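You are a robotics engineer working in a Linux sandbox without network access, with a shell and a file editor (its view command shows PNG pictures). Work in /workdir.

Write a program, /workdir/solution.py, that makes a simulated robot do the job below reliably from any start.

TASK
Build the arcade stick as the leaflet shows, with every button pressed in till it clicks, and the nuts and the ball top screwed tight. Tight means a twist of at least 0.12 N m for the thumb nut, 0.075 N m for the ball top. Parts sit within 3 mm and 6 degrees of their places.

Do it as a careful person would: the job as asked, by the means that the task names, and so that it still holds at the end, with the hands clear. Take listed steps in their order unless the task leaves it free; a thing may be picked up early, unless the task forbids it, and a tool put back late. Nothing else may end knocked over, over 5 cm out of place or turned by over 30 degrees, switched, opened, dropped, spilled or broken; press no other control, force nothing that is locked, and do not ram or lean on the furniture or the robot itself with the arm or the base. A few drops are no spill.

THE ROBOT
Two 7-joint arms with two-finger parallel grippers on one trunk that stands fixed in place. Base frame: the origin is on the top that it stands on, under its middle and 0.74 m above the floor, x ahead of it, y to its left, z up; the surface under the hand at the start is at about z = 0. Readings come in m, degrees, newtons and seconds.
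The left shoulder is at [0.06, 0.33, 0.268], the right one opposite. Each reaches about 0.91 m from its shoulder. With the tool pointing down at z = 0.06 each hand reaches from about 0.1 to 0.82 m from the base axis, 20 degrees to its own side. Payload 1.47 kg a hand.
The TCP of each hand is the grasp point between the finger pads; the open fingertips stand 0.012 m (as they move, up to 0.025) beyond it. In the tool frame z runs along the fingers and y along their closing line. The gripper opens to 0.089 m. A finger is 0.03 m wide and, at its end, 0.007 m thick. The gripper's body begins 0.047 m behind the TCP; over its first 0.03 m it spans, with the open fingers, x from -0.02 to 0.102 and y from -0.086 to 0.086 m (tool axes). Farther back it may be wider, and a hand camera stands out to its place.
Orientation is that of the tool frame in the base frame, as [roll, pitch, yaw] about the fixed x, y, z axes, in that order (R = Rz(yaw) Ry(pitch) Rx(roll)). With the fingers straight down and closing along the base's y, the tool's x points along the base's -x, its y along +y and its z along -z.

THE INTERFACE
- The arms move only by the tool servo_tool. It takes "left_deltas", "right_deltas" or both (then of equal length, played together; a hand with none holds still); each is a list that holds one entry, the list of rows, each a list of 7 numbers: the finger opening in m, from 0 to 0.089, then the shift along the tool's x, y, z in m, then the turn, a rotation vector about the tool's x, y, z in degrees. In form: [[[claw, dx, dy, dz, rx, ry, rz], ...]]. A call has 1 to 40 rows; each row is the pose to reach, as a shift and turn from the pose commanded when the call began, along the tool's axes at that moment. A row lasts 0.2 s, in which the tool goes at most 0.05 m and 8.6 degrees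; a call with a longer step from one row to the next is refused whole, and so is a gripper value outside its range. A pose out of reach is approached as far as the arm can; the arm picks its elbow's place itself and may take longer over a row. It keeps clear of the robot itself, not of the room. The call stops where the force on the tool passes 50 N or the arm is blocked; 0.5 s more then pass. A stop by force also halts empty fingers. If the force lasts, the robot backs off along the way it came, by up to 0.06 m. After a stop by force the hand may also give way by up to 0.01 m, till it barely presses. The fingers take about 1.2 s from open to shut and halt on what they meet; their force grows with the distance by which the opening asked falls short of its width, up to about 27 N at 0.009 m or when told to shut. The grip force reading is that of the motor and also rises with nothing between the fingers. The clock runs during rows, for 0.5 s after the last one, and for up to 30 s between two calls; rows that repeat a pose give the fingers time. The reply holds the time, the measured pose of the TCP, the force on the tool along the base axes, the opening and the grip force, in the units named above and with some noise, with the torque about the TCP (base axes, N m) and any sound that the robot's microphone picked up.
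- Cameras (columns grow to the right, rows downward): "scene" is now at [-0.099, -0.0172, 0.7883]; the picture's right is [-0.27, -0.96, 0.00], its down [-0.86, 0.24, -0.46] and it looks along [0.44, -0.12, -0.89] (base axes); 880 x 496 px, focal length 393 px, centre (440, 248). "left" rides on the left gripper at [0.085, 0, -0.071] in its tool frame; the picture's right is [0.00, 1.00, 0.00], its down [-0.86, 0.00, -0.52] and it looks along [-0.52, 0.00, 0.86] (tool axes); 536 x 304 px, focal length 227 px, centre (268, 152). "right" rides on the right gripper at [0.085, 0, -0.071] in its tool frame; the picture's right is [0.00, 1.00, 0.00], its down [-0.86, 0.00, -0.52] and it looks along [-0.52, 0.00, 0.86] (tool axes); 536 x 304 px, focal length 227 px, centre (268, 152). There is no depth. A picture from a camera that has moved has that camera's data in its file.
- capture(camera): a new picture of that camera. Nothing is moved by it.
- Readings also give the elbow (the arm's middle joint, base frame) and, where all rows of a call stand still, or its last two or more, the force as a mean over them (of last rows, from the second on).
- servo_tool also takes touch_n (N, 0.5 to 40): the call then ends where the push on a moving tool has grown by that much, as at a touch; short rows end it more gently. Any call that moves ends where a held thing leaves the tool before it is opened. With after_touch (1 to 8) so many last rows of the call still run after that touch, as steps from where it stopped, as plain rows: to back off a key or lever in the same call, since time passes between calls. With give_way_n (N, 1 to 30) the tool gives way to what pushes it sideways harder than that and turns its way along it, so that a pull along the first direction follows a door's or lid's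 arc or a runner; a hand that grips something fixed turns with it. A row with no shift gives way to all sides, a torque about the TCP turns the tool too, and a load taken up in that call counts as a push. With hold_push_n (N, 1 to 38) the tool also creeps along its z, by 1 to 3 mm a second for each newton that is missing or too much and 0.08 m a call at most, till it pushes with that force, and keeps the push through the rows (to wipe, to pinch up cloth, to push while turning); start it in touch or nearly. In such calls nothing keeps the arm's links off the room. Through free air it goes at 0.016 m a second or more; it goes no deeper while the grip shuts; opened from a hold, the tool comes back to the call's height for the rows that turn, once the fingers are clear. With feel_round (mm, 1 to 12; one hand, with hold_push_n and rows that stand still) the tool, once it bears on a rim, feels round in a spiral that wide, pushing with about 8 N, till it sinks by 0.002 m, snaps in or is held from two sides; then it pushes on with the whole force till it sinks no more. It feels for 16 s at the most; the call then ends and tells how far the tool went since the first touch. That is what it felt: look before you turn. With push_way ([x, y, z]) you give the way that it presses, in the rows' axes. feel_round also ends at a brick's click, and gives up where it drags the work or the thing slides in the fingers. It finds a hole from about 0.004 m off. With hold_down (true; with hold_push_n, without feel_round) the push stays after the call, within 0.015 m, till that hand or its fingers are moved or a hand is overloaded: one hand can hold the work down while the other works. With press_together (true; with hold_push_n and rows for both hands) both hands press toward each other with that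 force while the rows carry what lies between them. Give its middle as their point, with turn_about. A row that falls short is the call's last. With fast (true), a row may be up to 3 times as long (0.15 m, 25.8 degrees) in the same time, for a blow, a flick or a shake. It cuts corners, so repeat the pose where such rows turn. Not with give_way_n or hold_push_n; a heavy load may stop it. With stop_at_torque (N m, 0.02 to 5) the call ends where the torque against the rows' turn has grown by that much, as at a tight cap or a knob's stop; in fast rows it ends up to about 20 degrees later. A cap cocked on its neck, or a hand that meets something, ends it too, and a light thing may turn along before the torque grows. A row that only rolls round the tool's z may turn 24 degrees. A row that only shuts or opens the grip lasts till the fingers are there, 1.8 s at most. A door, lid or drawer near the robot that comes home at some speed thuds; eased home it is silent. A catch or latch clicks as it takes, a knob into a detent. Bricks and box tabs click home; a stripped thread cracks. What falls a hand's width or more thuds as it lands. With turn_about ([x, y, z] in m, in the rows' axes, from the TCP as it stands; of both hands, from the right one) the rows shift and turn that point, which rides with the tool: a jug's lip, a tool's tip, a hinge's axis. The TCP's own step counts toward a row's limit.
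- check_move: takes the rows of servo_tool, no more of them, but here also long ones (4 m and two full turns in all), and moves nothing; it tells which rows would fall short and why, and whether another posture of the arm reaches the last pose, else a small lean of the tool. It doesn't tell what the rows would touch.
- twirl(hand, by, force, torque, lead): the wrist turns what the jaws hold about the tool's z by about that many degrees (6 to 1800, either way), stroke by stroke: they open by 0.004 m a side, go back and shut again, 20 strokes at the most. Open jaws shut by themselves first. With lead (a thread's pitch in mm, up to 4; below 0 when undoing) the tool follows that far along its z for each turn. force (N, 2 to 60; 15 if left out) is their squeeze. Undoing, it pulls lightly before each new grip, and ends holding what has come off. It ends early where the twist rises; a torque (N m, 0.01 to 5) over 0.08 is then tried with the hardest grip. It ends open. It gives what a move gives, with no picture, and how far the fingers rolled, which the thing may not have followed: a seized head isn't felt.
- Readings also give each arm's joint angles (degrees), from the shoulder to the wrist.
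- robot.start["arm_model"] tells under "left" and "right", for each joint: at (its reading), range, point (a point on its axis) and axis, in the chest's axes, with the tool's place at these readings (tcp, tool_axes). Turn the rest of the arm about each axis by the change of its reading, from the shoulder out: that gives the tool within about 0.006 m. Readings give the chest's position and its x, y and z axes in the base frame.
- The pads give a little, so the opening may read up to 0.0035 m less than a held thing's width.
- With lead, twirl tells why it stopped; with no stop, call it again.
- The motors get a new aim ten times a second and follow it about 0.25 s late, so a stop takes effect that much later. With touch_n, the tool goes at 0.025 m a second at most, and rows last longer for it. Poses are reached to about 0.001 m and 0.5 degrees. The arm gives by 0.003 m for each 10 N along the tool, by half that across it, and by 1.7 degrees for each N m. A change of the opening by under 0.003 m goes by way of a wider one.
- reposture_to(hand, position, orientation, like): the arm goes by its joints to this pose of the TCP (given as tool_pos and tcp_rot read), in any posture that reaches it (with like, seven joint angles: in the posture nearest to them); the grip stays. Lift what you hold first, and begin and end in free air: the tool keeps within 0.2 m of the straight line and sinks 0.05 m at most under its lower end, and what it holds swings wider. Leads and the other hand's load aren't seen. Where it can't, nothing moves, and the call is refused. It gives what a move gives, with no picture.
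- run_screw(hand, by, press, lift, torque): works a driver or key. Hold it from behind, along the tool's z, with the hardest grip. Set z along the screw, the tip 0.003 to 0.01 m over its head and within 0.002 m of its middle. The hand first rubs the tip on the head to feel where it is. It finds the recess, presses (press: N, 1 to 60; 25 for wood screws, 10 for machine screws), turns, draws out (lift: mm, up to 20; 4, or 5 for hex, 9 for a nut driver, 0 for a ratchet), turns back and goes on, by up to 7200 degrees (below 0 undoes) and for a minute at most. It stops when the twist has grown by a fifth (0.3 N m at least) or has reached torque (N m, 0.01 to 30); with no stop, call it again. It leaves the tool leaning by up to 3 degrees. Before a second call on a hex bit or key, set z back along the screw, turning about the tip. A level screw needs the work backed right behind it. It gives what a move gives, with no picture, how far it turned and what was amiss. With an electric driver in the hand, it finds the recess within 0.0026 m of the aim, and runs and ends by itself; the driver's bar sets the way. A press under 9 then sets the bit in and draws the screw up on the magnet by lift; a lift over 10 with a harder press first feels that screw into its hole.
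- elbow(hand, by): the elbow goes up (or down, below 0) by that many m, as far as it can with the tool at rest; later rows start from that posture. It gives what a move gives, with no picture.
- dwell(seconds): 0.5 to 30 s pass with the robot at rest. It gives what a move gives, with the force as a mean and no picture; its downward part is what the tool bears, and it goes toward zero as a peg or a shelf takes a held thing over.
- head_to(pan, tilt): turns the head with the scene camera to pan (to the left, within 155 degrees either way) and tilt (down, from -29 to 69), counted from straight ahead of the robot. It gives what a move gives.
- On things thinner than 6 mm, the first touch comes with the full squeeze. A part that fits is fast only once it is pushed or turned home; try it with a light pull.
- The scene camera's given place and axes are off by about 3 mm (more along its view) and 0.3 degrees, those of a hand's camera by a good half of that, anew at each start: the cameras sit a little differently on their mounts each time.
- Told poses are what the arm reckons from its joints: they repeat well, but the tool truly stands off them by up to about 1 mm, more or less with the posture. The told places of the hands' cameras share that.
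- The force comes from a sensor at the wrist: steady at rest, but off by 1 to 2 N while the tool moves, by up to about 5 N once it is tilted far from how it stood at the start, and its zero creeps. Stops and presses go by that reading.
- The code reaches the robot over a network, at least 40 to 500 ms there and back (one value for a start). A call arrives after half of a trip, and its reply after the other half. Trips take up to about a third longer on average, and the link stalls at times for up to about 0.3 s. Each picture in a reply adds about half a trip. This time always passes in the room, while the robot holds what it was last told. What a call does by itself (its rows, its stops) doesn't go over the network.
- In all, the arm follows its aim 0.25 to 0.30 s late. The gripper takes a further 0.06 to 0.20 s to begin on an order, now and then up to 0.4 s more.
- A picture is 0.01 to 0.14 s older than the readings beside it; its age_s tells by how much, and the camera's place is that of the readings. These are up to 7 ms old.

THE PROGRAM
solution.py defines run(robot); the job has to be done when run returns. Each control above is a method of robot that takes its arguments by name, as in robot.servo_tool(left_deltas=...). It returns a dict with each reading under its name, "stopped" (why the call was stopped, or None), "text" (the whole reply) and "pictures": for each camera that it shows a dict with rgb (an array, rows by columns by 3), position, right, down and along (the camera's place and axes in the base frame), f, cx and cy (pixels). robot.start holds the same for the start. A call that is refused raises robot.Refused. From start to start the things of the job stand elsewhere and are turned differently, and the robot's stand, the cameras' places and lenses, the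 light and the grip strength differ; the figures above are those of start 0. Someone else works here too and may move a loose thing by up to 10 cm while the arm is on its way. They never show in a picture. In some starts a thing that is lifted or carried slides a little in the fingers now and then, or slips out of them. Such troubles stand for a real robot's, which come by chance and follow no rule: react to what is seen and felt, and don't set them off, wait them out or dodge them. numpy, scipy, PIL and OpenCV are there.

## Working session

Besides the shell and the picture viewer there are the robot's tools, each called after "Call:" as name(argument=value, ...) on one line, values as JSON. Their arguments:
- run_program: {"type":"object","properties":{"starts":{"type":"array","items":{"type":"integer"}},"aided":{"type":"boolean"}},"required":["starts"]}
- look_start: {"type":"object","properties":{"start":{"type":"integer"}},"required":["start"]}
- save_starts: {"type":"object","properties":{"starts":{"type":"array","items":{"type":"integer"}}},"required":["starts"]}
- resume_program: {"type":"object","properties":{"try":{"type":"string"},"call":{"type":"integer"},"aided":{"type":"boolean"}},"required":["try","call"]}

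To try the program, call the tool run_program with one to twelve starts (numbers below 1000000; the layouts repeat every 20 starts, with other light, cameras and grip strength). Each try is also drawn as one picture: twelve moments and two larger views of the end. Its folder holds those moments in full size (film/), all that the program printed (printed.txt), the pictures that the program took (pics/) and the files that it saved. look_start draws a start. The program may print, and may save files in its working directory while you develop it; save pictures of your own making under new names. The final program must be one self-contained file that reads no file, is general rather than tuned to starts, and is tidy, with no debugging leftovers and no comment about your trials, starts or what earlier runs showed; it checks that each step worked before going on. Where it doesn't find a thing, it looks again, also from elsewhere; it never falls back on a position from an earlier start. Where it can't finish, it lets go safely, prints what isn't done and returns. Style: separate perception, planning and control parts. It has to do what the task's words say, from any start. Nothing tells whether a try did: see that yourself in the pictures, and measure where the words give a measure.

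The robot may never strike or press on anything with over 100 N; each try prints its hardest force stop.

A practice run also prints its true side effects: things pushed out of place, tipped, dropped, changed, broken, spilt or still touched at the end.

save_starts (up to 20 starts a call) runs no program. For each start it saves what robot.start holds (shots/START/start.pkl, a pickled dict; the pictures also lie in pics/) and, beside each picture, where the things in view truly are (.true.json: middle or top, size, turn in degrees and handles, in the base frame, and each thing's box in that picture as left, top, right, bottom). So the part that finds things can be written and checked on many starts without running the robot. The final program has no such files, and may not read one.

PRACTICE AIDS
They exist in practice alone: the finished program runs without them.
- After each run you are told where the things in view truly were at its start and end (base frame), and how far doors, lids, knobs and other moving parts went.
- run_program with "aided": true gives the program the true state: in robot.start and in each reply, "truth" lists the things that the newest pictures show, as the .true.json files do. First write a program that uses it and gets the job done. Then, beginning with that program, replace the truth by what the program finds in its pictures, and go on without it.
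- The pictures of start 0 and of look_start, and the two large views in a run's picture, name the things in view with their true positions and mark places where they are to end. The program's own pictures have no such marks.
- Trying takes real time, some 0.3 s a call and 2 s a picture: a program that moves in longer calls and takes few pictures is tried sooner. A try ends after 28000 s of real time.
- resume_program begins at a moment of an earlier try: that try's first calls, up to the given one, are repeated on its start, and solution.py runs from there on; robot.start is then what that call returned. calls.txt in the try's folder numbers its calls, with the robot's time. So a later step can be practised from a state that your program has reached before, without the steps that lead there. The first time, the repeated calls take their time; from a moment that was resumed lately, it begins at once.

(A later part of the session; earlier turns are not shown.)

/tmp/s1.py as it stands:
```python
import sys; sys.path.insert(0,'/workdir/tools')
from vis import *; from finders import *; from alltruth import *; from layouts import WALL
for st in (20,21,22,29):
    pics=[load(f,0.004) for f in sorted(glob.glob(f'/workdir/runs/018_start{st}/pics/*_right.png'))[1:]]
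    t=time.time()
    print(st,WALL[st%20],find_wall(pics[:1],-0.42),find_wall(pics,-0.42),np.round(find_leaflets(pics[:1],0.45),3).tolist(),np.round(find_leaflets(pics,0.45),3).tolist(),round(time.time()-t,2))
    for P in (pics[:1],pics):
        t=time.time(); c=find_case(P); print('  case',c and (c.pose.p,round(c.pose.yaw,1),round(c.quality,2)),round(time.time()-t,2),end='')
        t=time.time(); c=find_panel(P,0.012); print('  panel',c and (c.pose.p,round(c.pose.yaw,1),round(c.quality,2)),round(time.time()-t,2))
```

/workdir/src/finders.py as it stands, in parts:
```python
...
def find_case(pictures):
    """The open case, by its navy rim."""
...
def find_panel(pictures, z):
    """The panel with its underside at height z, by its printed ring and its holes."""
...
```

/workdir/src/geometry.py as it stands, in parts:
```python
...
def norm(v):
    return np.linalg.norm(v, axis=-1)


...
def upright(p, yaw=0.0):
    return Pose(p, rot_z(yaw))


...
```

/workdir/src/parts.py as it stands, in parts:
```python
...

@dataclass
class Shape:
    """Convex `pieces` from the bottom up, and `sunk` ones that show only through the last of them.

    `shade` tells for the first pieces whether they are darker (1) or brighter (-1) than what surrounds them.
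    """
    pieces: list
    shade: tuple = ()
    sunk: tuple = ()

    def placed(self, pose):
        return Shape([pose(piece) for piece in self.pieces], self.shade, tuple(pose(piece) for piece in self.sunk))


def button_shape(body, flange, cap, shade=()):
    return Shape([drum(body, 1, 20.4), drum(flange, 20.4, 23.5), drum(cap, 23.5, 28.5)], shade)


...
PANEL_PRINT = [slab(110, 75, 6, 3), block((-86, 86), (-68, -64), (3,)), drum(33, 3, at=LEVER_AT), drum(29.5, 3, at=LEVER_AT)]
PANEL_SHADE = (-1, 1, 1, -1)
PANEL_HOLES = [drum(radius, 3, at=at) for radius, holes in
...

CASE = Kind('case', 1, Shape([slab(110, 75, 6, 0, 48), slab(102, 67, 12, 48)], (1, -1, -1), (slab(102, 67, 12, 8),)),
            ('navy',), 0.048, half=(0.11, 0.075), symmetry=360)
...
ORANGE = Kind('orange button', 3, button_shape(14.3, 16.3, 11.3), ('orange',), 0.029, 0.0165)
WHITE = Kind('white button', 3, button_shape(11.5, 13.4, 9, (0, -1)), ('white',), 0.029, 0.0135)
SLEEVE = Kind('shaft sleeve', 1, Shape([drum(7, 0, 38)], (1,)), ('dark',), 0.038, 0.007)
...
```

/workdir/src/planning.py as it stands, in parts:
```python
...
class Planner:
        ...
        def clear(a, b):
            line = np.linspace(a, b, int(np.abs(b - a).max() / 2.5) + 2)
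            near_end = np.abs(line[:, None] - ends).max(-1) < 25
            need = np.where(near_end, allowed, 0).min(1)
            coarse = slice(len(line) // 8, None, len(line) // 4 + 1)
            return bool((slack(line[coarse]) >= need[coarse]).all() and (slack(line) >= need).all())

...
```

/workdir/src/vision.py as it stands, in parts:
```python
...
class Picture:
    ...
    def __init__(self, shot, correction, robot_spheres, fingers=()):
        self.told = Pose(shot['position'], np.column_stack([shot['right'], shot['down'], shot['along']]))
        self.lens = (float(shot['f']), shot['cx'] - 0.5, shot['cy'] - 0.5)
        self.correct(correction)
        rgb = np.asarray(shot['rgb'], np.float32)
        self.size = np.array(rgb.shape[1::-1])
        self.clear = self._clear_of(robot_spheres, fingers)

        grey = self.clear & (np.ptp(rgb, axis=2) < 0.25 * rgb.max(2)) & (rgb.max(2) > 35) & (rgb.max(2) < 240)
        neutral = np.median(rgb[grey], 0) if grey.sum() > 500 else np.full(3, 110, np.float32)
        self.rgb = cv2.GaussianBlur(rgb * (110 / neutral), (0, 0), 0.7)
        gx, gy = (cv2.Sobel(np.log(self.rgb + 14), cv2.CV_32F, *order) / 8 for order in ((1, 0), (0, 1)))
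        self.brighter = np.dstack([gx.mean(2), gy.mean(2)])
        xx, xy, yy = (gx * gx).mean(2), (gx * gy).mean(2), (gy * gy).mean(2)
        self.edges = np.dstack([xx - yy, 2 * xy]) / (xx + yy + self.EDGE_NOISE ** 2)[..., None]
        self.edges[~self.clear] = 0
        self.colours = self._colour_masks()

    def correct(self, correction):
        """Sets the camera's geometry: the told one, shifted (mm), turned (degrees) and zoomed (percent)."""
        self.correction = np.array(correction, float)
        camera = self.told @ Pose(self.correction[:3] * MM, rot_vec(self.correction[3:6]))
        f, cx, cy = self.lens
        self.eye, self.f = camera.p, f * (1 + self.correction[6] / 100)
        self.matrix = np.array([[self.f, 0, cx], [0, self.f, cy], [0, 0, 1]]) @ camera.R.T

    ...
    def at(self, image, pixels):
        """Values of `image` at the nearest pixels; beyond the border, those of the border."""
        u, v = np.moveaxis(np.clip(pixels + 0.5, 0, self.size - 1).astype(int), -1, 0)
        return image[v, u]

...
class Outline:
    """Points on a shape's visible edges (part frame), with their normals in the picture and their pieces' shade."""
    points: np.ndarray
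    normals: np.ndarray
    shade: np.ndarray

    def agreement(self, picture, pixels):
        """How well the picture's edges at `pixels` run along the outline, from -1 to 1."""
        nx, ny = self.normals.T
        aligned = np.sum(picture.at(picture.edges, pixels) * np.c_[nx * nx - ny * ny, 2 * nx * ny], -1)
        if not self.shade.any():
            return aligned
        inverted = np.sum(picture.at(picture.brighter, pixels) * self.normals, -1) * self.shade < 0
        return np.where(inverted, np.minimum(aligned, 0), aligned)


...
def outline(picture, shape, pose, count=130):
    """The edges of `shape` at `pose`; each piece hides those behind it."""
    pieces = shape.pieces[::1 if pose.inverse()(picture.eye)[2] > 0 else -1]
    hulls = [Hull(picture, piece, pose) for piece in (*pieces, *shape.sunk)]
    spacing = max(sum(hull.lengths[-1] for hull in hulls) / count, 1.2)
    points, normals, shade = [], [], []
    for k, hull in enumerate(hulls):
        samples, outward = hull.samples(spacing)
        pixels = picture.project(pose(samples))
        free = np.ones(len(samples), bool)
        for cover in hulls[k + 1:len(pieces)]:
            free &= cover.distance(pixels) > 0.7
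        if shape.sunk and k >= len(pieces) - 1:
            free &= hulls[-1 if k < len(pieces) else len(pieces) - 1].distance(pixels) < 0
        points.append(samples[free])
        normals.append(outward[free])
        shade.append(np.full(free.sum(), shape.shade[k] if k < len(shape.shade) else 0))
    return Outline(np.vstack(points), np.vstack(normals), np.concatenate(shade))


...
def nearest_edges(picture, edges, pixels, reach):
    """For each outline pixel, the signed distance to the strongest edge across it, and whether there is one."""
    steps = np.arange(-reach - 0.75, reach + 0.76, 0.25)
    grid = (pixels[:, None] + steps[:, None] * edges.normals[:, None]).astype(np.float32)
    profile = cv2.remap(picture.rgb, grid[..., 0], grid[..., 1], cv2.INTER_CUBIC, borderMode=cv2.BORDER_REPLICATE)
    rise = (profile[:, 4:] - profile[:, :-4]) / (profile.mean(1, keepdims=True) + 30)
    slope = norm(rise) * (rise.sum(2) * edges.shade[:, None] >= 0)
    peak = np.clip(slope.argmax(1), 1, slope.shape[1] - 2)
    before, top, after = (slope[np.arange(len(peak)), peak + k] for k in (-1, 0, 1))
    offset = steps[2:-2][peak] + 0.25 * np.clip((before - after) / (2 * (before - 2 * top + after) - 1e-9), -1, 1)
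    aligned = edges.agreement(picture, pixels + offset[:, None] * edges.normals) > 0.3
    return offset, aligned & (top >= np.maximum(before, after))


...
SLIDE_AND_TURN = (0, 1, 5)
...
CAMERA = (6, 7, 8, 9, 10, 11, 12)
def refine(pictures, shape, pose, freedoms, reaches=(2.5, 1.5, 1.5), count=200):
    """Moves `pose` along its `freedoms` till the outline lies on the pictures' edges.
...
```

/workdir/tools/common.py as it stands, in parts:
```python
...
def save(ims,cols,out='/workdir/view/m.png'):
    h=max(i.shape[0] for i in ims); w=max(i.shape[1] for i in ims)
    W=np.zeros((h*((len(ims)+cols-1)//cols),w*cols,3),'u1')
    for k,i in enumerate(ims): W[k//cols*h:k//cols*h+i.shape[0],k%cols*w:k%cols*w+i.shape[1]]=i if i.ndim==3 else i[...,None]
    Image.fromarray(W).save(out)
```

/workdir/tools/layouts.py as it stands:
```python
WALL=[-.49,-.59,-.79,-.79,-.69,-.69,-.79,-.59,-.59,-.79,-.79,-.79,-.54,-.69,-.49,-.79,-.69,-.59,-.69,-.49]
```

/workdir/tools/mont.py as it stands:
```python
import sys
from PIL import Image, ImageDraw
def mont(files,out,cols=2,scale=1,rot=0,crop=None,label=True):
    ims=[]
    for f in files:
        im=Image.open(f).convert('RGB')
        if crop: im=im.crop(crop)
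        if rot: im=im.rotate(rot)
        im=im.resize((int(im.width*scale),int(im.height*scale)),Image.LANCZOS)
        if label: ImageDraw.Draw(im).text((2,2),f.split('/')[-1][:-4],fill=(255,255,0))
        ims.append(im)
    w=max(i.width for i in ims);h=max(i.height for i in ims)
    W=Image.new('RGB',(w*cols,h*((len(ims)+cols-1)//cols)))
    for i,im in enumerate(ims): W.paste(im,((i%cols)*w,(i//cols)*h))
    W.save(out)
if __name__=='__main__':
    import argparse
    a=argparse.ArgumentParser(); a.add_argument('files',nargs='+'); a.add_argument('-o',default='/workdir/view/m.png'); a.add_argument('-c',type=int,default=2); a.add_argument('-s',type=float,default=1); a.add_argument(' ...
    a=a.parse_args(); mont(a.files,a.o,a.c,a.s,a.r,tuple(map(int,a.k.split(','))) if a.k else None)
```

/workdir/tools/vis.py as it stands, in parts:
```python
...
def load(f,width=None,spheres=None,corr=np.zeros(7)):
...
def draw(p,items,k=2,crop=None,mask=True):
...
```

View /workdir/view/m.png

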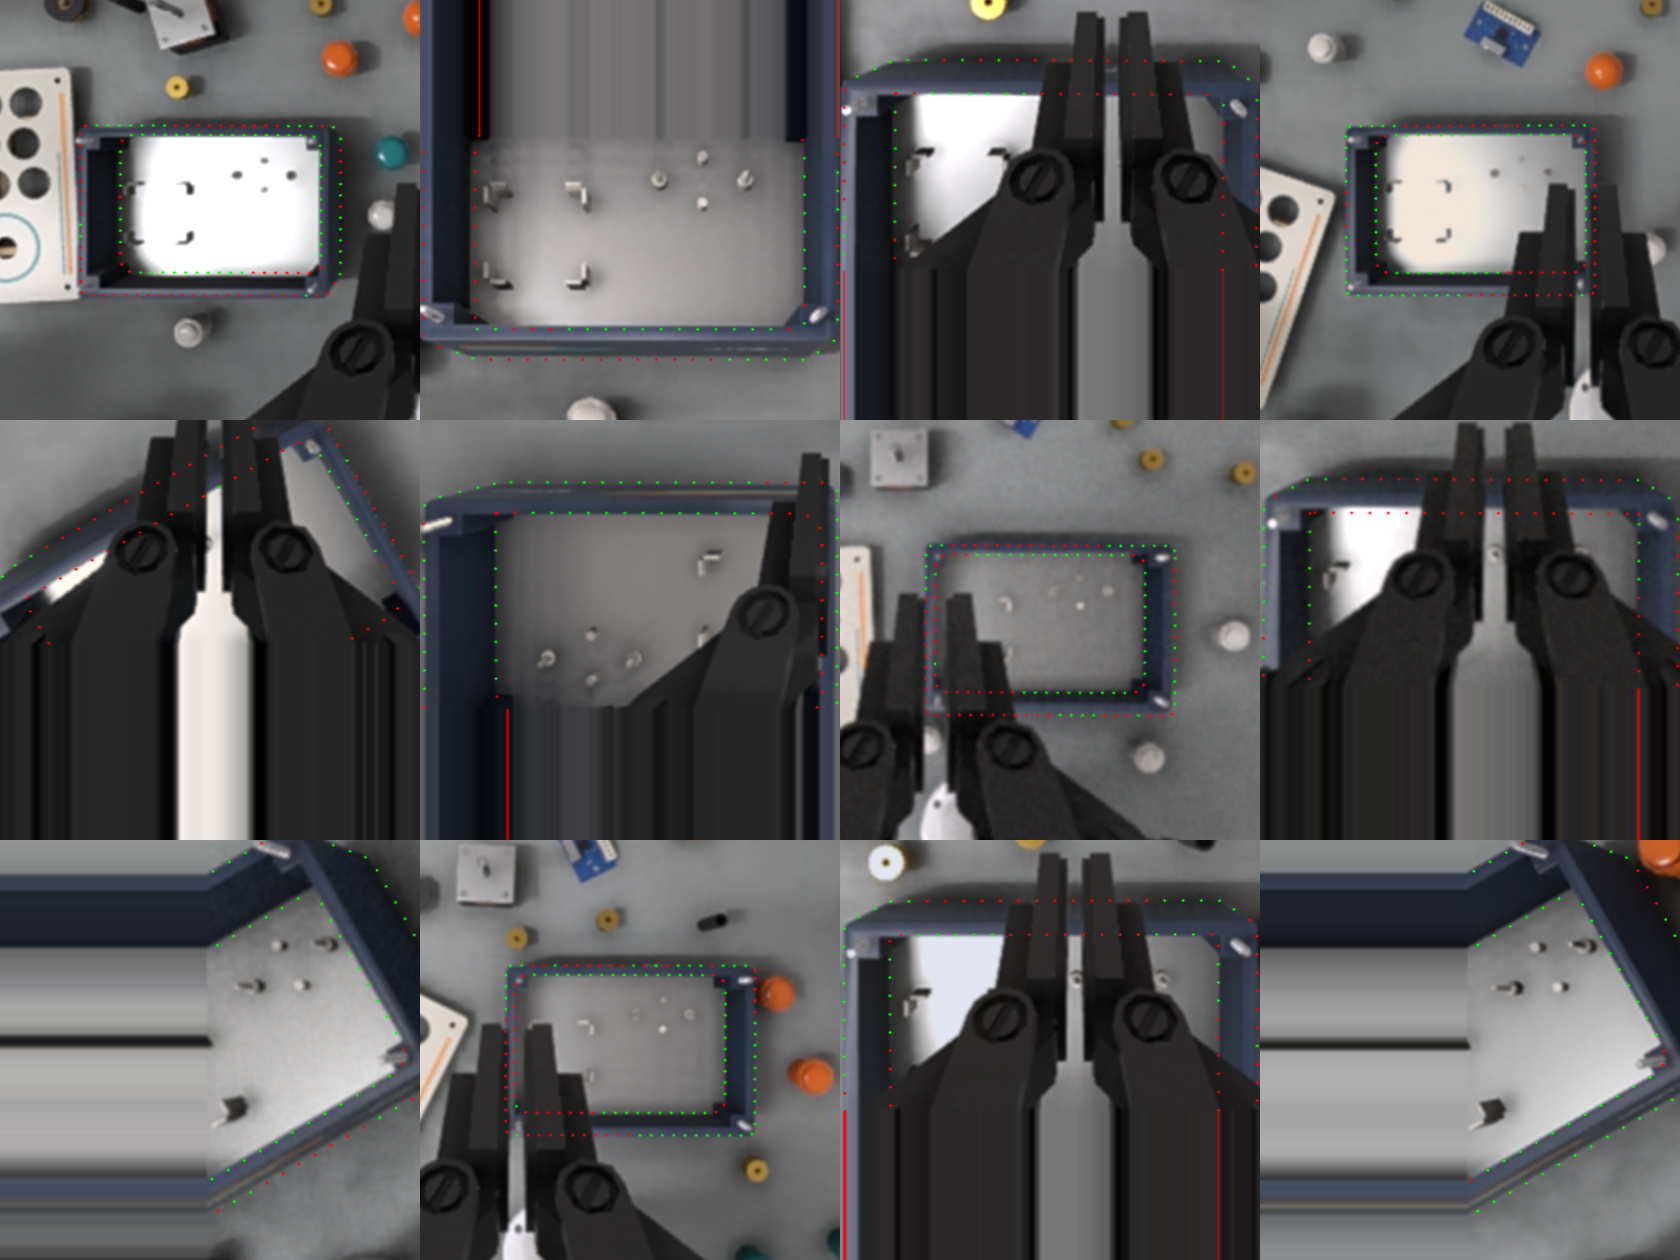

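```bash
cd /workdir && cat > /tmp/s4.py <<'E'
import sys; sys.path.insert(0,'/workdir/tools')
from vis import *; from finders import *
ims=[]
for st,y in ((20,-0.0811),(21,-0.180),(22,-0.380),(29,-0.38)):
    pics=[load(f,0.004) for f in sorted(glob.glob(f'/workdir/runs/018_start{st}/pics/*_right.png'))[1:]]
    pose=upright([0.265,y,0],-90)
    ims.append(draw(pics[0],[(CASE,pose,'')],k=5,crop=760,mask=False)[100:660])
    f=refine(pics,CASE.shape,pose,SLIDE_AND_TURN); print(f.pose.p,f.pose.yaw,f.quality)
    for p in pics:
        f=refine([p],CASE.shape,pose,SLIDE_AND_TURN); print('   ',f.pose.p,round(f.pose.yaw,1),round(f.quality,2),round(f.seen,2))
save(ims,2)
E
python3 /tmp/s4.py
```

```text
[ 0.2665 -0.0817  0.    ] -90.16931129599597 0.34709085861815037
    [ 0.2623 -0.0786  0.    ] -90.1 0.59 0.98
    [ 0.2651 -0.0829  0.    ] -89.9 0.49 0.45
    [ 0.2647 -0.0794  0.    ] -89.5 0.44 0.38
    [ 0.265  -0.0811  0.    ] -90.0 0.08 0.1
    [ 0.2643 -0.0814  0.    ] -89.5 0.6 0.32
    [ 0.2668 -0.0804  0.    ] -90.1 0.57 0.63
    [ 0.2663 -0.0818  0.    ] -90.2 0.8 0.53
[ 0.2657 -0.1802  0.    ] -89.80067236256357 0.5768227836211148
    [ 0.265  -0.1798  0.    ] -90.1 0.72 0.78
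    [ 0.2656 -0.1801  0.    ] -88.9 0.66 0.31
    [ 0.2644 -0.1791  0.    ] -90.3 0.65 0.47
    [ 0.2649 -0.1787  0.    ] -89.8 0.49 0.27
    [ 0.2669 -0.1797  0.    ] -90.8 0.5 0.36
    [ 0.2668 -0.1806  0.    ] -90.3 0.83 0.37
    [ 0.2662 -0.1817  0.    ] -90.1 0.75 0.39
    [ 0.2658 -0.1805  0.    ] -90.0 0.79 0.52
    [ 0.2654 -0.1814  0.    ] -90.2 0.75 0.32
[ 0.2671 -0.3795  0.    ] -89.99531254917274 0.5201921339518384
    [ 0.2675 -0.3777  0.    ] -90.0 0.61 0.79
    [ 0.265 -0.38   0.   ] -90.0 0.0 0.0
    [ 0.2673 -0.3789  0.    ] -90.2 0.73 0.38
    [ 0.2676 -0.3793  0.    ] -90.2 0.54 0.39
    [ 0.268  -0.3804  0.    ] -89.8 0.5 0.37
    [ 0.2667 -0.3806  0.    ] -90.4 0.75 0.53
    [ 0.2634 -0.3805  0.    ] -90.1 0.68 0.44
    [ 0.266  -0.3794  0.    ] -90.0 0.8 0.41
    [ 0.265 -0.38   0.   ] -90.0 0.0 0.0
[ 0.2645 -0.3807  0.    ] -89.95859246225783 0.5679053942990645
    [ 0.2638 -0.3801  0.    ] -90.0 0.64 0.79
    [ 0.265 -0.38   0.   ] -90.0 0.0 0.0
    [ 0.2641 -0.382   0.    ] -90.1 0.8 0.38
    [ 0.2644 -0.3797  0.    ] -90.1 0.64 0.38
    [ 0.2654 -0.3791  0.    ] -90.6 0.53 0.35
    [ 0.2663 -0.3796  0.    ] -90.1 0.76 0.53
    [ 0.2647 -0.381   0.    ] -90.1 0.83 0.42
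    [ 0.2645 -0.3819  0.    ] -90.1 0.9 0.41
    [ 0.265 -0.38   0.   ] -90.0 0.0 0.0
```

View /workdir/view/m.png

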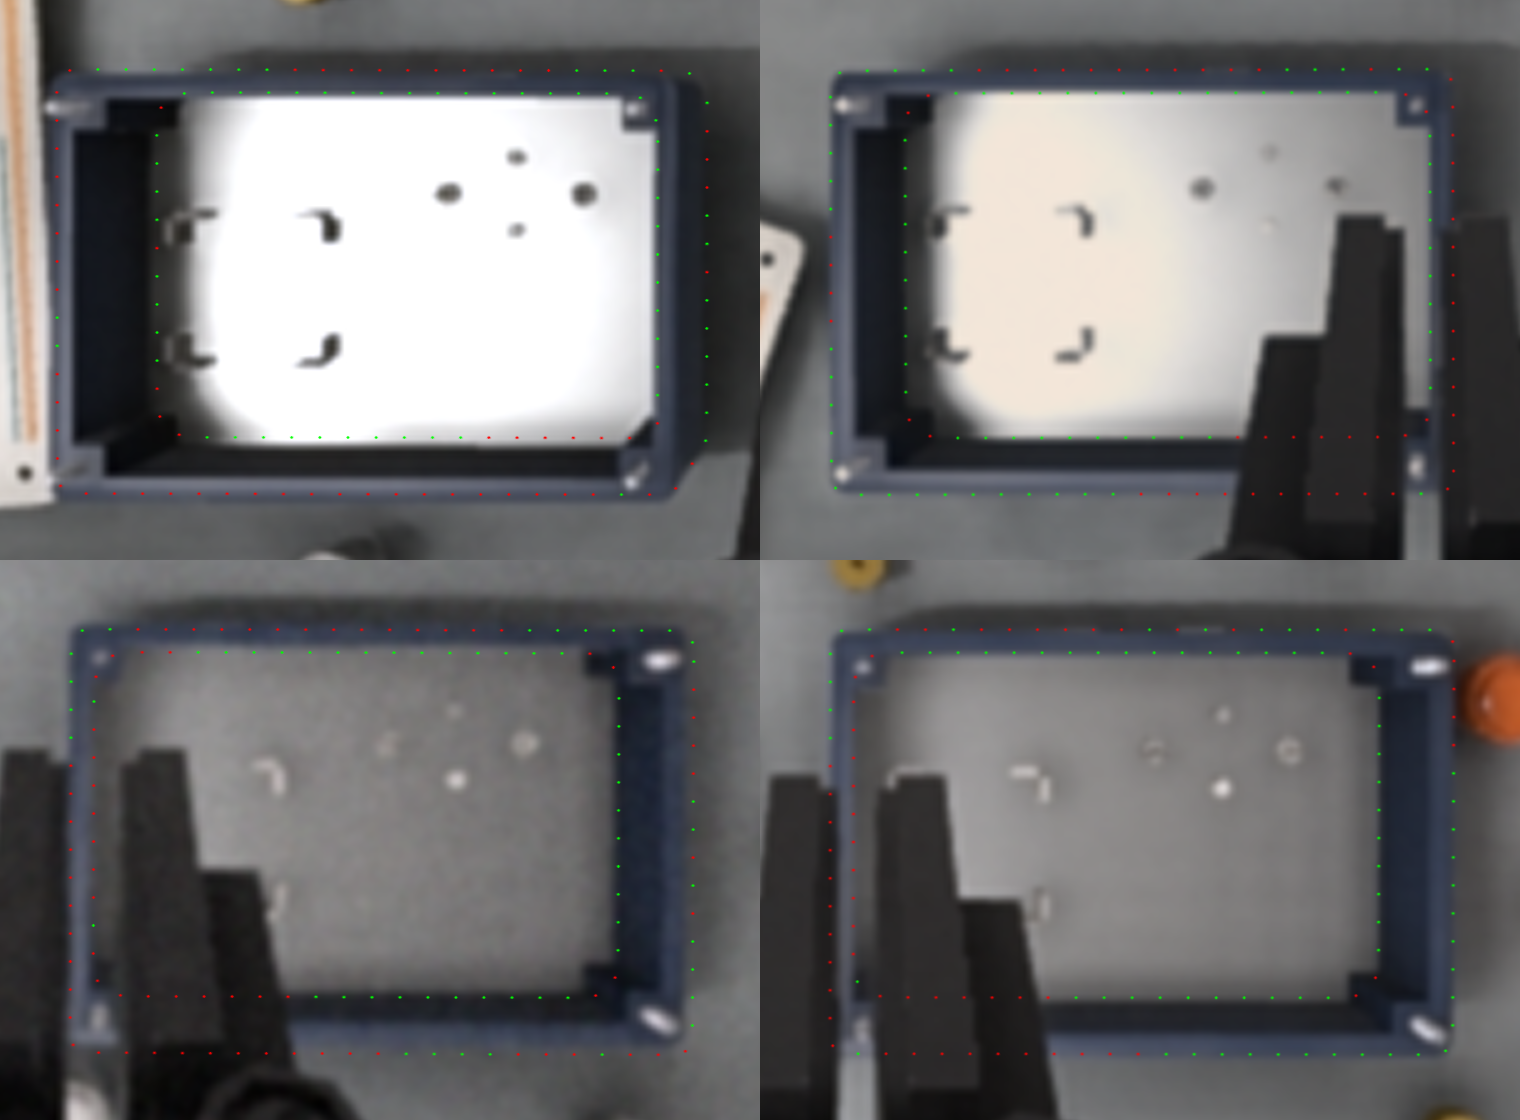

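```bash
cd /workdir && python3 - <<'E'
import re
s=open('src/vision.py').read()
s=s.replace("""        self.brighter = np.dstack([gx.mean(2), gy.mean(2)])
""","""        self.gradient = np.stack([gx, gy], 2) * self.clear[..., None, None]
""")
s=s.replace('''    """Points on a shape's visible edges (part frame), with their normals in the picture and their pieces' shade."""
    points: np.ndarray
    normals: np.ndarray
    shade: np.ndarray
''','''    """Points on a shape's visible edges (part frame), with their normals in the picture and their pieces' contrast."""
    points: np.ndarray
    normals: np.ndarray
    contrast: np.ndarray
''')
s=s.replace("""        if not self.shade.any():
            return aligned
        inverted = np.sum(picture.at(picture.brighter, pixels) * self.normals, -1) * self.shade < 0
        return np.where(inverted, np.minimum(aligned, 0), aligned)
""","""        if not self.contrast.any():
            return aligned
        gx, gy = np.einsum('...nak,nk->a...n', picture.at(picture.gradient, pixels), self.contrast)
        outward, along = gx * nx + gy * ny, gx * ny - gy * nx
        signed = (outward * np.abs(outward) - along ** 2) / (gx * gx + gy * gy + picture.EDGE_NOISE ** 2)
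        return np.where(self.contrast.any(1), signed, aligned)
""")
s=s.replace("points, normals, shade = [], [], []","points, normals, contrast = [], [], []")
s=s.replace("shade.append(np.full(free.sum(), shape.shade[k] if k < len(shape.shade) else 0))","contrast.append(np.tile(shape.contrast[k] if k < len(shape.contrast) else ANY, (free.sum(), 1)))")
s=s.replace("np.concatenate(shade))","np.vstack(contrast))")
s=s.replace("    slope = norm(rise) * (rise.sum(2) * edges.shade[:, None] >= 0)\n","    slope = np.where(edges.contrast.any(1)[:, None], np.einsum('nsk,nk->ns', rise, edges.contrast), norm(rise))\n")
open('src/vision.py','w').write(s)
s=open('src/parts.py').read()
s=s.replace('''@dataclass
class Shape:''','''ANY = np.zeros(3)
DARKER = np.full(3, 1 / 3)
BLUER = np.array([0.7, 0.0, -0.7])


@dataclass
class Shape:''')
s=s.replace("`shade` tells for the first pieces whether they are darker (1) or brighter (-1) than what surrounds them.","`contrast` tells for the first pieces how they differ in colour from what surrounds them.")
s=s.replace("    shade: tuple = ()","    contrast: tuple = ()").replace("self.shade,","self.contrast,")
s=s.replace("cap, shade=()):","cap, contrast=()):").replace("28.5)], shade)","28.5)], contrast)")
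s=s.replace("PANEL_SHADE = (-1, 1, 1, -1)","PANEL_CONTRAST = (-DARKER, -BLUER, BLUER, -BLUER)").replace("PANEL_SHADE","PANEL_CONTRAST")
s=s.replace("(1, -1, -1), (slab","(BLUER, -BLUER, -BLUER), (slab").replace("(1,))","(DARKER,))").replace("(0, 1))","(ANY, DARKER))").replace("(0, -1))","(ANY, -DARKER))")
open('src/parts.py','w').write(s)
E
grep -n "DARKER\|BLUER" src/parts.py; python3 /tmp/s4.py; python3 /tmp/s1.py
```

```text
31:DARKER = np.full(3, 1 / 3)
32:BLUER = np.array([0.7, 0.0, -0.7])
78:PANEL_CONTRAST = (-DARKER, -BLUER, BLUER, -BLUER)
82:CASE = Kind('case', 1, Shape([slab(110, 75, 6, 0, 48), slab(102, 67, 12, 48)], (BLUER, -BLUER, -BLUER), (slab(102, 67, 12, 8),)),
86:                                     drum(4.5, 33, 73), drum(3, 73, 83)], (DARKER,)),
92:NUT = Kind('thumb nut', 4, Shape([drum(9.9, 5, 16), drum(2.6, 16)], (ANY, DARKER)), ('brass',), 0.016, 0.01)
95:WHITE = Kind('white button', 3, button_shape(11.5, 13.4, 9, (ANY, -DARKER)), ('white',), 0.029, 0.0135)
96:SLEEVE = Kind('shaft sleeve', 1, Shape([drum(7, 0, 38)], (DARKER,)), ('dark',), 0.038, 0.007)
97:WASHER = Kind('dust washer', 1, Shape([drum(19, 0, 2.5), drum(7.3, 2.5)], (DARKER,)), ('dark',), 0.003, 0.019)
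[ 0.2642 -0.0809  0.    ] -90.19086155494843 0.37820007690793456
    [ 0.2632 -0.0796  0.    ] -89.9 0.65 0.98
    [ 0.2648 -0.0827  0.    ] -90.0 0.66 0.45
    [ 0.2642 -0.0804  0.    ] -90.3 0.53 0.36
    [ 0.265  -0.0811  0.    ] -90.0 0.1 0.1
    [ 0.2637 -0.0815  0.    ] -89.1 0.52 0.32
    [ 0.2668 -0.0804  0.    ] -90.1 0.65 0.63
    [ 0.2663 -0.0818  0.    ] -90.2 0.63 0.53
[ 0.2654 -0.1797  0.    ] -89.76409605733625 0.6242099806750967
    [ 0.2649 -0.1796  0.    ] -90.2 0.89 0.79
    [ 0.2642 -0.1808  0.    ] -90.0 0.72 0.31
    [ 0.2643 -0.1791  0.    ] -90.3 0.84 0.47
    [ 0.2647 -0.1786  0.    ] -89.8 0.83 0.26
    [ 0.2657 -0.1789  0.    ] -90.1 0.65 0.37
    [ 0.2668 -0.1804  0.    ] -90.3 0.77 0.37
    [ 0.2661 -0.1817  0.    ] -90.1 0.81 0.39
    [ 0.2659 -0.1804  0.    ] -90.0 0.78 0.52
    [ 0.2651 -0.1812  0.    ] -90.3 0.7 0.32
[ 0.267 -0.379  0.   ] -90.02001162748867 0.5232763173033473
    [ 0.2672 -0.3783  0.    ] -90.1 0.79 0.79
    [ 0.265 -0.38   0.   ] -90.0 0.0 0.0
    [ 0.2674 -0.3788  0.    ] -90.1 0.63 0.38
    [ 0.2667 -0.3789  0.    ] -89.5 0.5 0.39
    [ 0.2682 -0.3806  0.    ] -90.4 0.5 0.37
    [ 0.2667 -0.3798  0.    ] -90.6 0.51 0.53
    [ 0.2632 -0.3799  0.    ] -90.2 0.59 0.44
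    [ 0.2655 -0.3792  0.    ] -90.2 0.58 0.41
    [ 0.265 -0.38   0.   ] -90.0 0.0 0.0
[ 0.2644 -0.3806  0.    ] -90.11489979228126 0.5522891303485005
    [ 0.2642 -0.3802  0.    ] -90.1 0.85 0.79
    [ 0.265 -0.38   0.   ] -90.0 0.0 0.0
    [ 0.2642 -0.3813  0.    ] -90.3 0.73 0.38
    [ 0.2644 -0.3794  0.    ] -90.2 0.64 0.38
    [ 0.2649 -0.3775  0.    ] -90.3 0.31 0.34
    [ 0.266  -0.3793  0.    ] -90.0 0.58 0.53
    [ 0.2649 -0.381   0.    ] -90.1 0.78 0.42
    [ 0.2644 -0.3821  0.    ] -90.4 0.64 0.41
    [ 0.265 -0.38   0.   ] -90.0 0.0 0.0
20 -0.49 -0.4966388424161502 -0.49652776690850303 [[-0.328, 0.123, 0.52]] [[-0.323, 0.113, 0.528], [0.137, 0.465, 0.538]] 0.22
  case (array([ 0.2633, -0.0795,  0.    ]), -89.9, 0.61) 0.25  panel (array([0.2817, 0.1346, 0.012 ]), 2.8, 0.87) 0.34
  case (array([ 0.2642, -0.0807,  0.    ]), -90.1, 0.37) 0.54  panel (array([0.2836, 0.1341, 0.012 ]), 2.7, 0.52) 0.81
21 -0.59 -0.5974017097065207 -0.5964253715644591 [[-0.471, -0.025, 0.508], [0.034, 0.253, 0.53]] [[-0.471, -0.03, 0.513], [0.037, 0.468, 0.535]] 0.28
  case (array([ 0.2649, -0.1796,  0.    ]), -90.2, 0.89) 0.24  panel (array([0.1964, 0.0633, 0.012 ]), -19.1, 0.91) 0.34
  case (array([ 0.2655, -0.1796,  0.    ]), -89.8, 0.63) 0.67  panel (array([0.197 , 0.0623, 0.012 ]), -19.0, 0.81) 0.82
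22 -0.79 -0.791624949566618 -0.794032488972146 [[-0.643, 0.258, 0.533]] [[0.277, 0.468, 0.48], [-0.168, 0.278, 0.538], [-0.608, -0.165, 0.54]] 0.29
  case (array([ 0.2672, -0.3783,  0.    ]), -90.1, 0.79) 0.23  panel None 0.33
  case (array([ 0.267, -0.379,  0.   ]), -90.0, 0.53) 0.59  panel (array([ 0.2259, -0.1444,  0.012 ]), 2.2, 0.54) 0.77
29 -0.79 -0.7941138027956299 -0.7965298728097994 [[-0.166, 0.253, 0.53], [-0.633, -0.17, 0.533]] [[0.277, 0.463, 0.485], [-0.633, -0.192, 0.538], [-0.163, 0.278, 0.538]] 0.24
  case (array([ 0.2642, -0.3801,  0.    ]), -90.1, 0.85) 0.22  panel (array([ 0.2237, -0.1179,  0.012 ]), -26.3, 0.86) 0.32
  case (array([ 0.2644, -0.3806,  0.    ]), -90.1, 0.55) 0.6  panel (array([ 0.2239, -0.1194,  0.012 ]), -26.2, 0.72) 0.76
```

```bash
cd /workdir && cat > /tmp/s5.py <<'E'
import sys; sys.path.insert(0,'/workdir/tools')
from vis import *; from finders import *
np.set_printoptions(precision=2)
for st in (20,21,22,29):
    pics=[load(f,0.004) for f in sorted(glob.glob(f'/workdir/runs/018_start{st}/pics/*_right.png'))[1:]]
    c=find_case(pics); pn=find_panel(pics,0.012)
    for name,kind,f in (('case',CASE,c),('panel',PANEL,pn)):
        for p in pics: p.correct(np.zeros(7))
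        g=refine(pics,kind.shape,f.pose,SLIDE_AND_TURN+CAMERA,reaches=(3,2.5,2,1.5,1.5,1.5))
        o=refine(pics,(PANEL if kind is CASE else CASE).shape,(pn if kind is CASE else c).pose,SLIDE_AND_TURN)
        print(st,name,g.pose.p[:2]*1000,round(g.pose.yaw,2),round(f.quality,2),'->',round(g.quality,2),'other',round(o.quality,2),o.pose.p[:2]*1000,pics[0].correction, pics[0].lens)
E
python3 /tmp/s5.py; python3 /tmp/s3.py
```

```text
20 case [265.16 -79.77] -90.09 0.37 -> 0.65 other 0.73 [284.4  132.08] [-0.39  2.28  0.67  0.46 -0.06  0.1   0.99] (226.9, 267.5, 151.5)
20 panel [284.88 135.57] 2.63 0.52 -> 0.86 other 0.58 [264.85 -76.4 ] [-4.07  0.4   4.28  0.09  0.02  0.3  -0.28] (226.9, 267.5, 151.5)
21 case [ 265.4  -180.17] -90.02 0.63 -> 0.8 other 0.92 [196.33  62.64] [ 0.71 -0.84 -3.84  0.01 -0.05 -0.15  1.11] (226.9, 267.5, 151.5)
21 panel [196.51  62.69] -18.96 0.81 -> 0.93 other 0.79 [ 265.39 -180.06] [ 0.27 -0.43 -1.92  0.05  0.02 -0.12  0.4 ] (226.9, 267.5, 151.5)
22 case [ 265.32 -379.58] -90.07 0.53 -> 0.65 other 0.8 [ 224.45 -144.85] [-1.26  0.68 -6.94 -0.17  0.29 -0.09  1.92] (226.9, 267.5, 151.5)
22 panel [ 224.32 -144.9 ] 2.4 0.54 -> 0.87 other 0.65 [ 265.27 -379.58] [-0.21  1.76 -3.37  0.    0.12 -0.08  0.62] (226.9, 267.5, 151.5)
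29 case [ 264.66 -380.62] -90.12 0.55 -> 0.66 other 0.81 [ 224.06 -119.84] [-1.56  0.23 -1.76  0.05  0.33 -0.1   1.15] (226.9, 267.5, 151.5)
29 panel [ 223.71 -119.71] -26.21 0.72 -> 0.92 other 0.65 [ 264.49 -380.48] [-0.39  0.32  0.79  0.02  0.13 -0.1   0.32] (226.9, 267.5, 151.5)
20 0.8969500064849854
  lever un (442,-50) 85/79,85/79,82/75 | (290,-452) 50/37 | (325,-161) 50/73
  encoder  (478,232) 72/48,71/48 | (237,-215) 44/56,41/69,27/48 | (461,230) 34/28
  thumb nu (444,-381) 88/82,88/83,88/82 | (69,-148) 86/83,80/89,80/88 | (457,-175) 85/82,85/83,84/84 | (377,-38) 81/87,81/81,81/87 | (377,-24) 58/70 | (379,-50) 54/35,38/31
  teal but (214,-307) 82/78,79/81,78/81 | (314,-243) 74/78,64/77,52/77 | (115,-214) 61/78,54/54
  orange b (337,-371) 70/83,69/90,55/81 | (403,-194) 68/86,58/77,49/71 | (280,-451) 64/83,64/83,55/76 | (442,-272) 59/82,54/87,39/84
  white bu (144,-52) 77/77,70/69,70/49 | (280,-386) 74/62,69/51,64/60 | (256,-238) 72/68,69/47,63/59 | (-23,-321) 30/59 | (435,-60) 28/64,18/74,15/70
  shaft sl (460,3) 81/76,76/77 | (156,-79) 42/59,27/65,24/52 | (418,-24) 38/59
  dust was (459,71) 75/79,74/69,66/75 | (333,-187) 42/75 | (297,-199) 34/100,26/63,26/66
  ball top (444,-272) 90/80,90/86,86/87 | (280,-451) 79/77,66/90,61/86 | (404,-194) 77/83,73/75,67/66
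21 0.6759974956512451
  lever un (427,138) 83/64,82/64,80/78 | (60,-40) 54/12 | (325,-290) 41/56,38/48,33/58
  encoder  (431,-200) 86/45,86/45,80/43
  thumb nu (455,-345) 94/59,91/78,89/77 | (409,-438) 93/63,92/78,89/81 | (474,-94) 91/77,81/80,73/66 | (125,-189) 89/77,87/78,87/78
  teal but (321,-426) 81/80,65/75,59/73 | (174,-430) 73/78,65/70,60/77 | (322,-523) 63/73,61/76,58/77 | (194,-416) 29/36 | (326,-508) 28/54
  orange b (147,-541) 75/74,66/82,64/82 | (449,-521) 72/86,66/84,65/74 | (259,-398) 67/80,65/78,56/75 | (391,-299) 56/82,51/89,45/79 | (250,-382) 28/37
  white bu (413,-33) 96/71,73/46,69/49 | (105,-424) 93/46,60/17 | (222,-343) 77/65,73/53,71/49 | (436,137) 31/82,27/40,21/67 | (416,121) 29/63,24/79
  shaft sl (469,-405) 78/73,78/75,77/66 | (10,-57) 56/98 | (329,-290) 49/49
  dust was (396,53) 82/81,67/65,61/11 | (114,-421) 47/28 | (423,105) 38/71,31/77
  ball top (392,-300) 88/83,86/78,85/84 | (258,-399) 80/74,76/63,75/58 | (449,-521) 78/77,68/81,52/83
22 0.6726722717285156
  lever un (420,-244) 77/1,70/76,70/76 | (476,-361) 38/21 | (62,-37) 35/32,34/30
  encoder  (480,-353) 82/43,81/43,79/37
  thumb nu (423,-485) 94/64,85/79,85/79 | (463,-458) 93/62,88/77,79/77 | (409,-720) 91/68,89/67,76/72 | (410,-573) 90/62,82/83,80/84 | (425,-500) 42/33
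  teal but (126,-674) 68/81,60/68,56/76 | (202,-639) 66/78,60/66,59/80 | (5,-628) 58/73 | (138,-652) 42/33 | (123,-652) 33/36
  orange b (204,-720) 67/81,61/73 | (293,-626) 66/73,62/79,60/81 | (325,-716) 64/73,51/81 | (502,-601) 52/82,41/66,39/77 | (325,-702) 38/56
  white bu (140,-480) 78/63,67/39,63/56 | (153,-270) 73/76,57/69 | (255,-560) 73/59,73/55,71/61 | (407,-225) 28/90 | (482,-371) 28/21,21/20
  shaft sl (501,-676) 69/65,65/76,54/75 | (405,-277) 47/65 | (438,-277) 44/77
  dust was (400,-171) 80/73,77/65,56/79 | (33,-525) 53/86 | (403,-185) 42/56
  ball top (504,-608) 79/82,73/76,70/81 | (204,-717) 74/77,61/79,52/53 | (293,-624) 73/77,60/81,58/85
29 0.40747547149658203
  lever un (424,-250) 74/5,65/76,65/76 | (58,-39) 45/23,43/23 | (456,-351) 45/29
  encoder  (460,-346) 85/43,85/43,81/45 | (474,-328) 35/28 | (440,-364) 27/16
  thumb nu (144,-509) 96/74,78/78,78/78 | (384,-366) 94/61,93/82,84/42 | (472,-636) 94/69,91/80,91/81 | (366,-279) 88/66,86/84,86/84
  teal but (397,-631) 74/83,71/67,64/74 | (68,-600) 70/74,63/65 | (50,-508) 68/69,66/71
  orange b (256,-639) 77/77,63/82,61/83 | (314,-525) 73/87,56/71,55/45 | (236,-560) 71/77,68/83,63/82 | (477,-445) 47/75,47/64,43/84
  white bu (408,-724) 85/73,60/52 | (205,-662) 84/61,65/46,61/57 | (292,-725) 77/54,72/46,57/48 | (368,-284) 35/42 | (453,-339) 31/19
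  shaft sl (381,-463) 82/76,82/76,81/73 | (443,-285) 50/76 | (409,-646) 44/67
  dust was (408,-177) 85/70,79/77,66/82 | (410,-189) 38/56 | (451,-370) 32/34
  ball top (479,-447) 87/84,86/84,84/86 | (256,-637) 73/80,59/81,54/86 | (236,-560) 72/80,63/83,52/86
```

```bash
cd /workdir
grep -n "def grip_pose" -A22 runs/011_start0/solution.py; sed -n 1,200p runs/014_start0/solution.py | head -70; tail -5 runs/014_start0/printed.txt | cut -c1-400
```

```text
3:def grip_pose(c,yaw,ztop,dip,tilt):
4-    a=np.array([-8,50.]);b=np.array([2,-36.]); d=unit(a-b); m=((a-d*12.3)+(b+d*15.3))/2
5-    head=yaw+np.degrees(np.arctan2(d[1],d[0]))-90
6-    R=tool_down(head,-tilt)
7-    pt=np.array([c[0],c[1],ztop-dip])+rot_z(yaw)@np.array([m[0],m[1],0])/1000
8-    return Pose(pt-R@np.array([-0.015,0,fingertip(0.061)]),R)
9-def run(robot):
10-    w=W(robot,-0.49); A=w.A; A.opening=0.04
11-    w.show(A,'start')
12-    P=grip_pose(CASE.p,-90,0.051,0.005,42)
13-    s=w.go(A,[(P,0)],0.06,0.085); w.show(A,'hover'); w.pic(A); print(w.brief('control panel'))
14-    A.move(P.raised(0.022),step=0.02,rest=2); w.pic(A); print(w.brief('control panel')); w.show(A,'near')
15-    print(A.move(P.raised(-0.004),step=0.005,touch_n=5)); w.show(A,'touch'); w.pic(A); print(w.brief('control panel'))
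16-    A.grip(0.068); w.show(A,'open'); A.shift([0,0,0.08]); w.pic(A); print(w.brief('control panel'))
17-    w.pic(None)
import sys; sys.path.insert(0,'/workdir/tools')
from exp import *
def roll(A,deg,dz=0,step=24,**kw):
    n=int(np.ceil(abs(deg)/step)); a=A.aim
    return [a@Pose([0,0,dz*k/n],rot_z(deg*k/n)) for k in range(1,n+1)]
def run(robot):
    w=W(robot,-0.49); A=w.A; A.opening=0.036
    w.solids=[Solid(CASE.p,0.048,0,(0.11,0.075),-90),Solid(cpt(-58,-6,0),0.092,0.005)]
    for xy,stud,off in (((0.072,-0.153),(98,-63),[0.0015,0.0015,0.001]),):
        s=w.go(A,around([*xy,0.004+fingertip(0.02)]),0.036,0.09); w.pic(A)
        A.move(s.work,opening=0.036,step=0.03); A.grip(0.005); w.show(A,'grip'); A.shift([0,0,0.09]); w.pic(A)
        s=w.go(A,around(cpt(*stud,51+4)+UP*fingertip(0.02)+off),0.03,0.06,spin=80); w.show(A,'hover')
        A.move(s.work.raised(0.018),step=0.02,rest=1); w.pic(A); print(w.brief('thumb nut',s.work.p))
        A.move(s.work,step=0.004,touch_n=3); w.show(A,'touch'); w.pic(A); print(w.brief('thumb nut',s.work.p))
        A.play([A.aim]*2,hold_push_n=8,feel_round=4); w.show(A,'feel'); w.pic(A); print(w.brief('thumb nut',s.work.p))
        first=True
        for k in range(18):
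            back=roll(A,-80 if first else -160); first=False
            A.play([A.aim]+back,0.028); A.grip(0.015)
            st=A.play(roll(A,160,0.0008*160/360),stop_at_torque=0.06); w.show(A,'stroke')
            if st: break
        w.pic(A); print(w.brief('thumb nut',s.work.p))
        for tq in (0.16,0.16,0.25,0.35,0.5):
            A.play([A.aim]+roll(A,-30),0.028)
            r=A.call('twirl',by=60,force=15,torque=tq,lead=0.8); w.show(A,'twirl %s'%tq); A.opening=0.028; w.pic(A); print(w.brief('thumb nut',s.work.p))
        A.shift([0,0,0.07],opening=0.036); w.pic(A)
{'name': 'thumb nut', 'centre': [0.201, -0.178, 0.059], 'yaw': 64.0, 'tilt': 0, 'foot_top_z': [0.051, 0.067]}
[twirl 0.35] t=614.1 p=[ 0.2011 -0.178   0.0764] F=[ 0.3  0.4 -0.5] T=[-0.05  0.05 -0.01] w=0.0295 g=0.0 q=[132, 48, -107, 159, -122, -56, -14] ['stops so far: 2', 'fingers rolled: 60.0', 'strokes: 2']
{'name': 'thumb nut', 'centre': [0.201, -0.178, 0.059], 'yaw': 59.0, 'tilt': 0, 'foot_top_z': [0.051, 0.067]}
[twirl 0.5] t=623.5 p=[ 0.2009 -0.1778  0.0763] F=[ 0.1  0.3 -0.8] T=[-0.03  0.    0.  ] w=0.0295 g=0.0 q=[130, 54, -106, 160, -118, -62, 11] ['stops so far: 2', 'fingers rolled: 60.0', 'strokes: 1']
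{'name': 'thumb nut', 'centre': [0.201, -0.178, 0.059], 'yaw': 50.0, 'tilt': 0, 'foot_top_z': [0.051, 0.067]}
```

```bash
cd /workdir && ls runs/01[3-7]_start0/pics | grep -c right.png; python3 tools/mont.py $(ls runs/015_start0/pics/*_right.png | tail -n 6) $(ls runs/017_start0/pics/*_right.png | tail -n 3) -c 3 -s 1 -o view/m.png
```

```text
85
```

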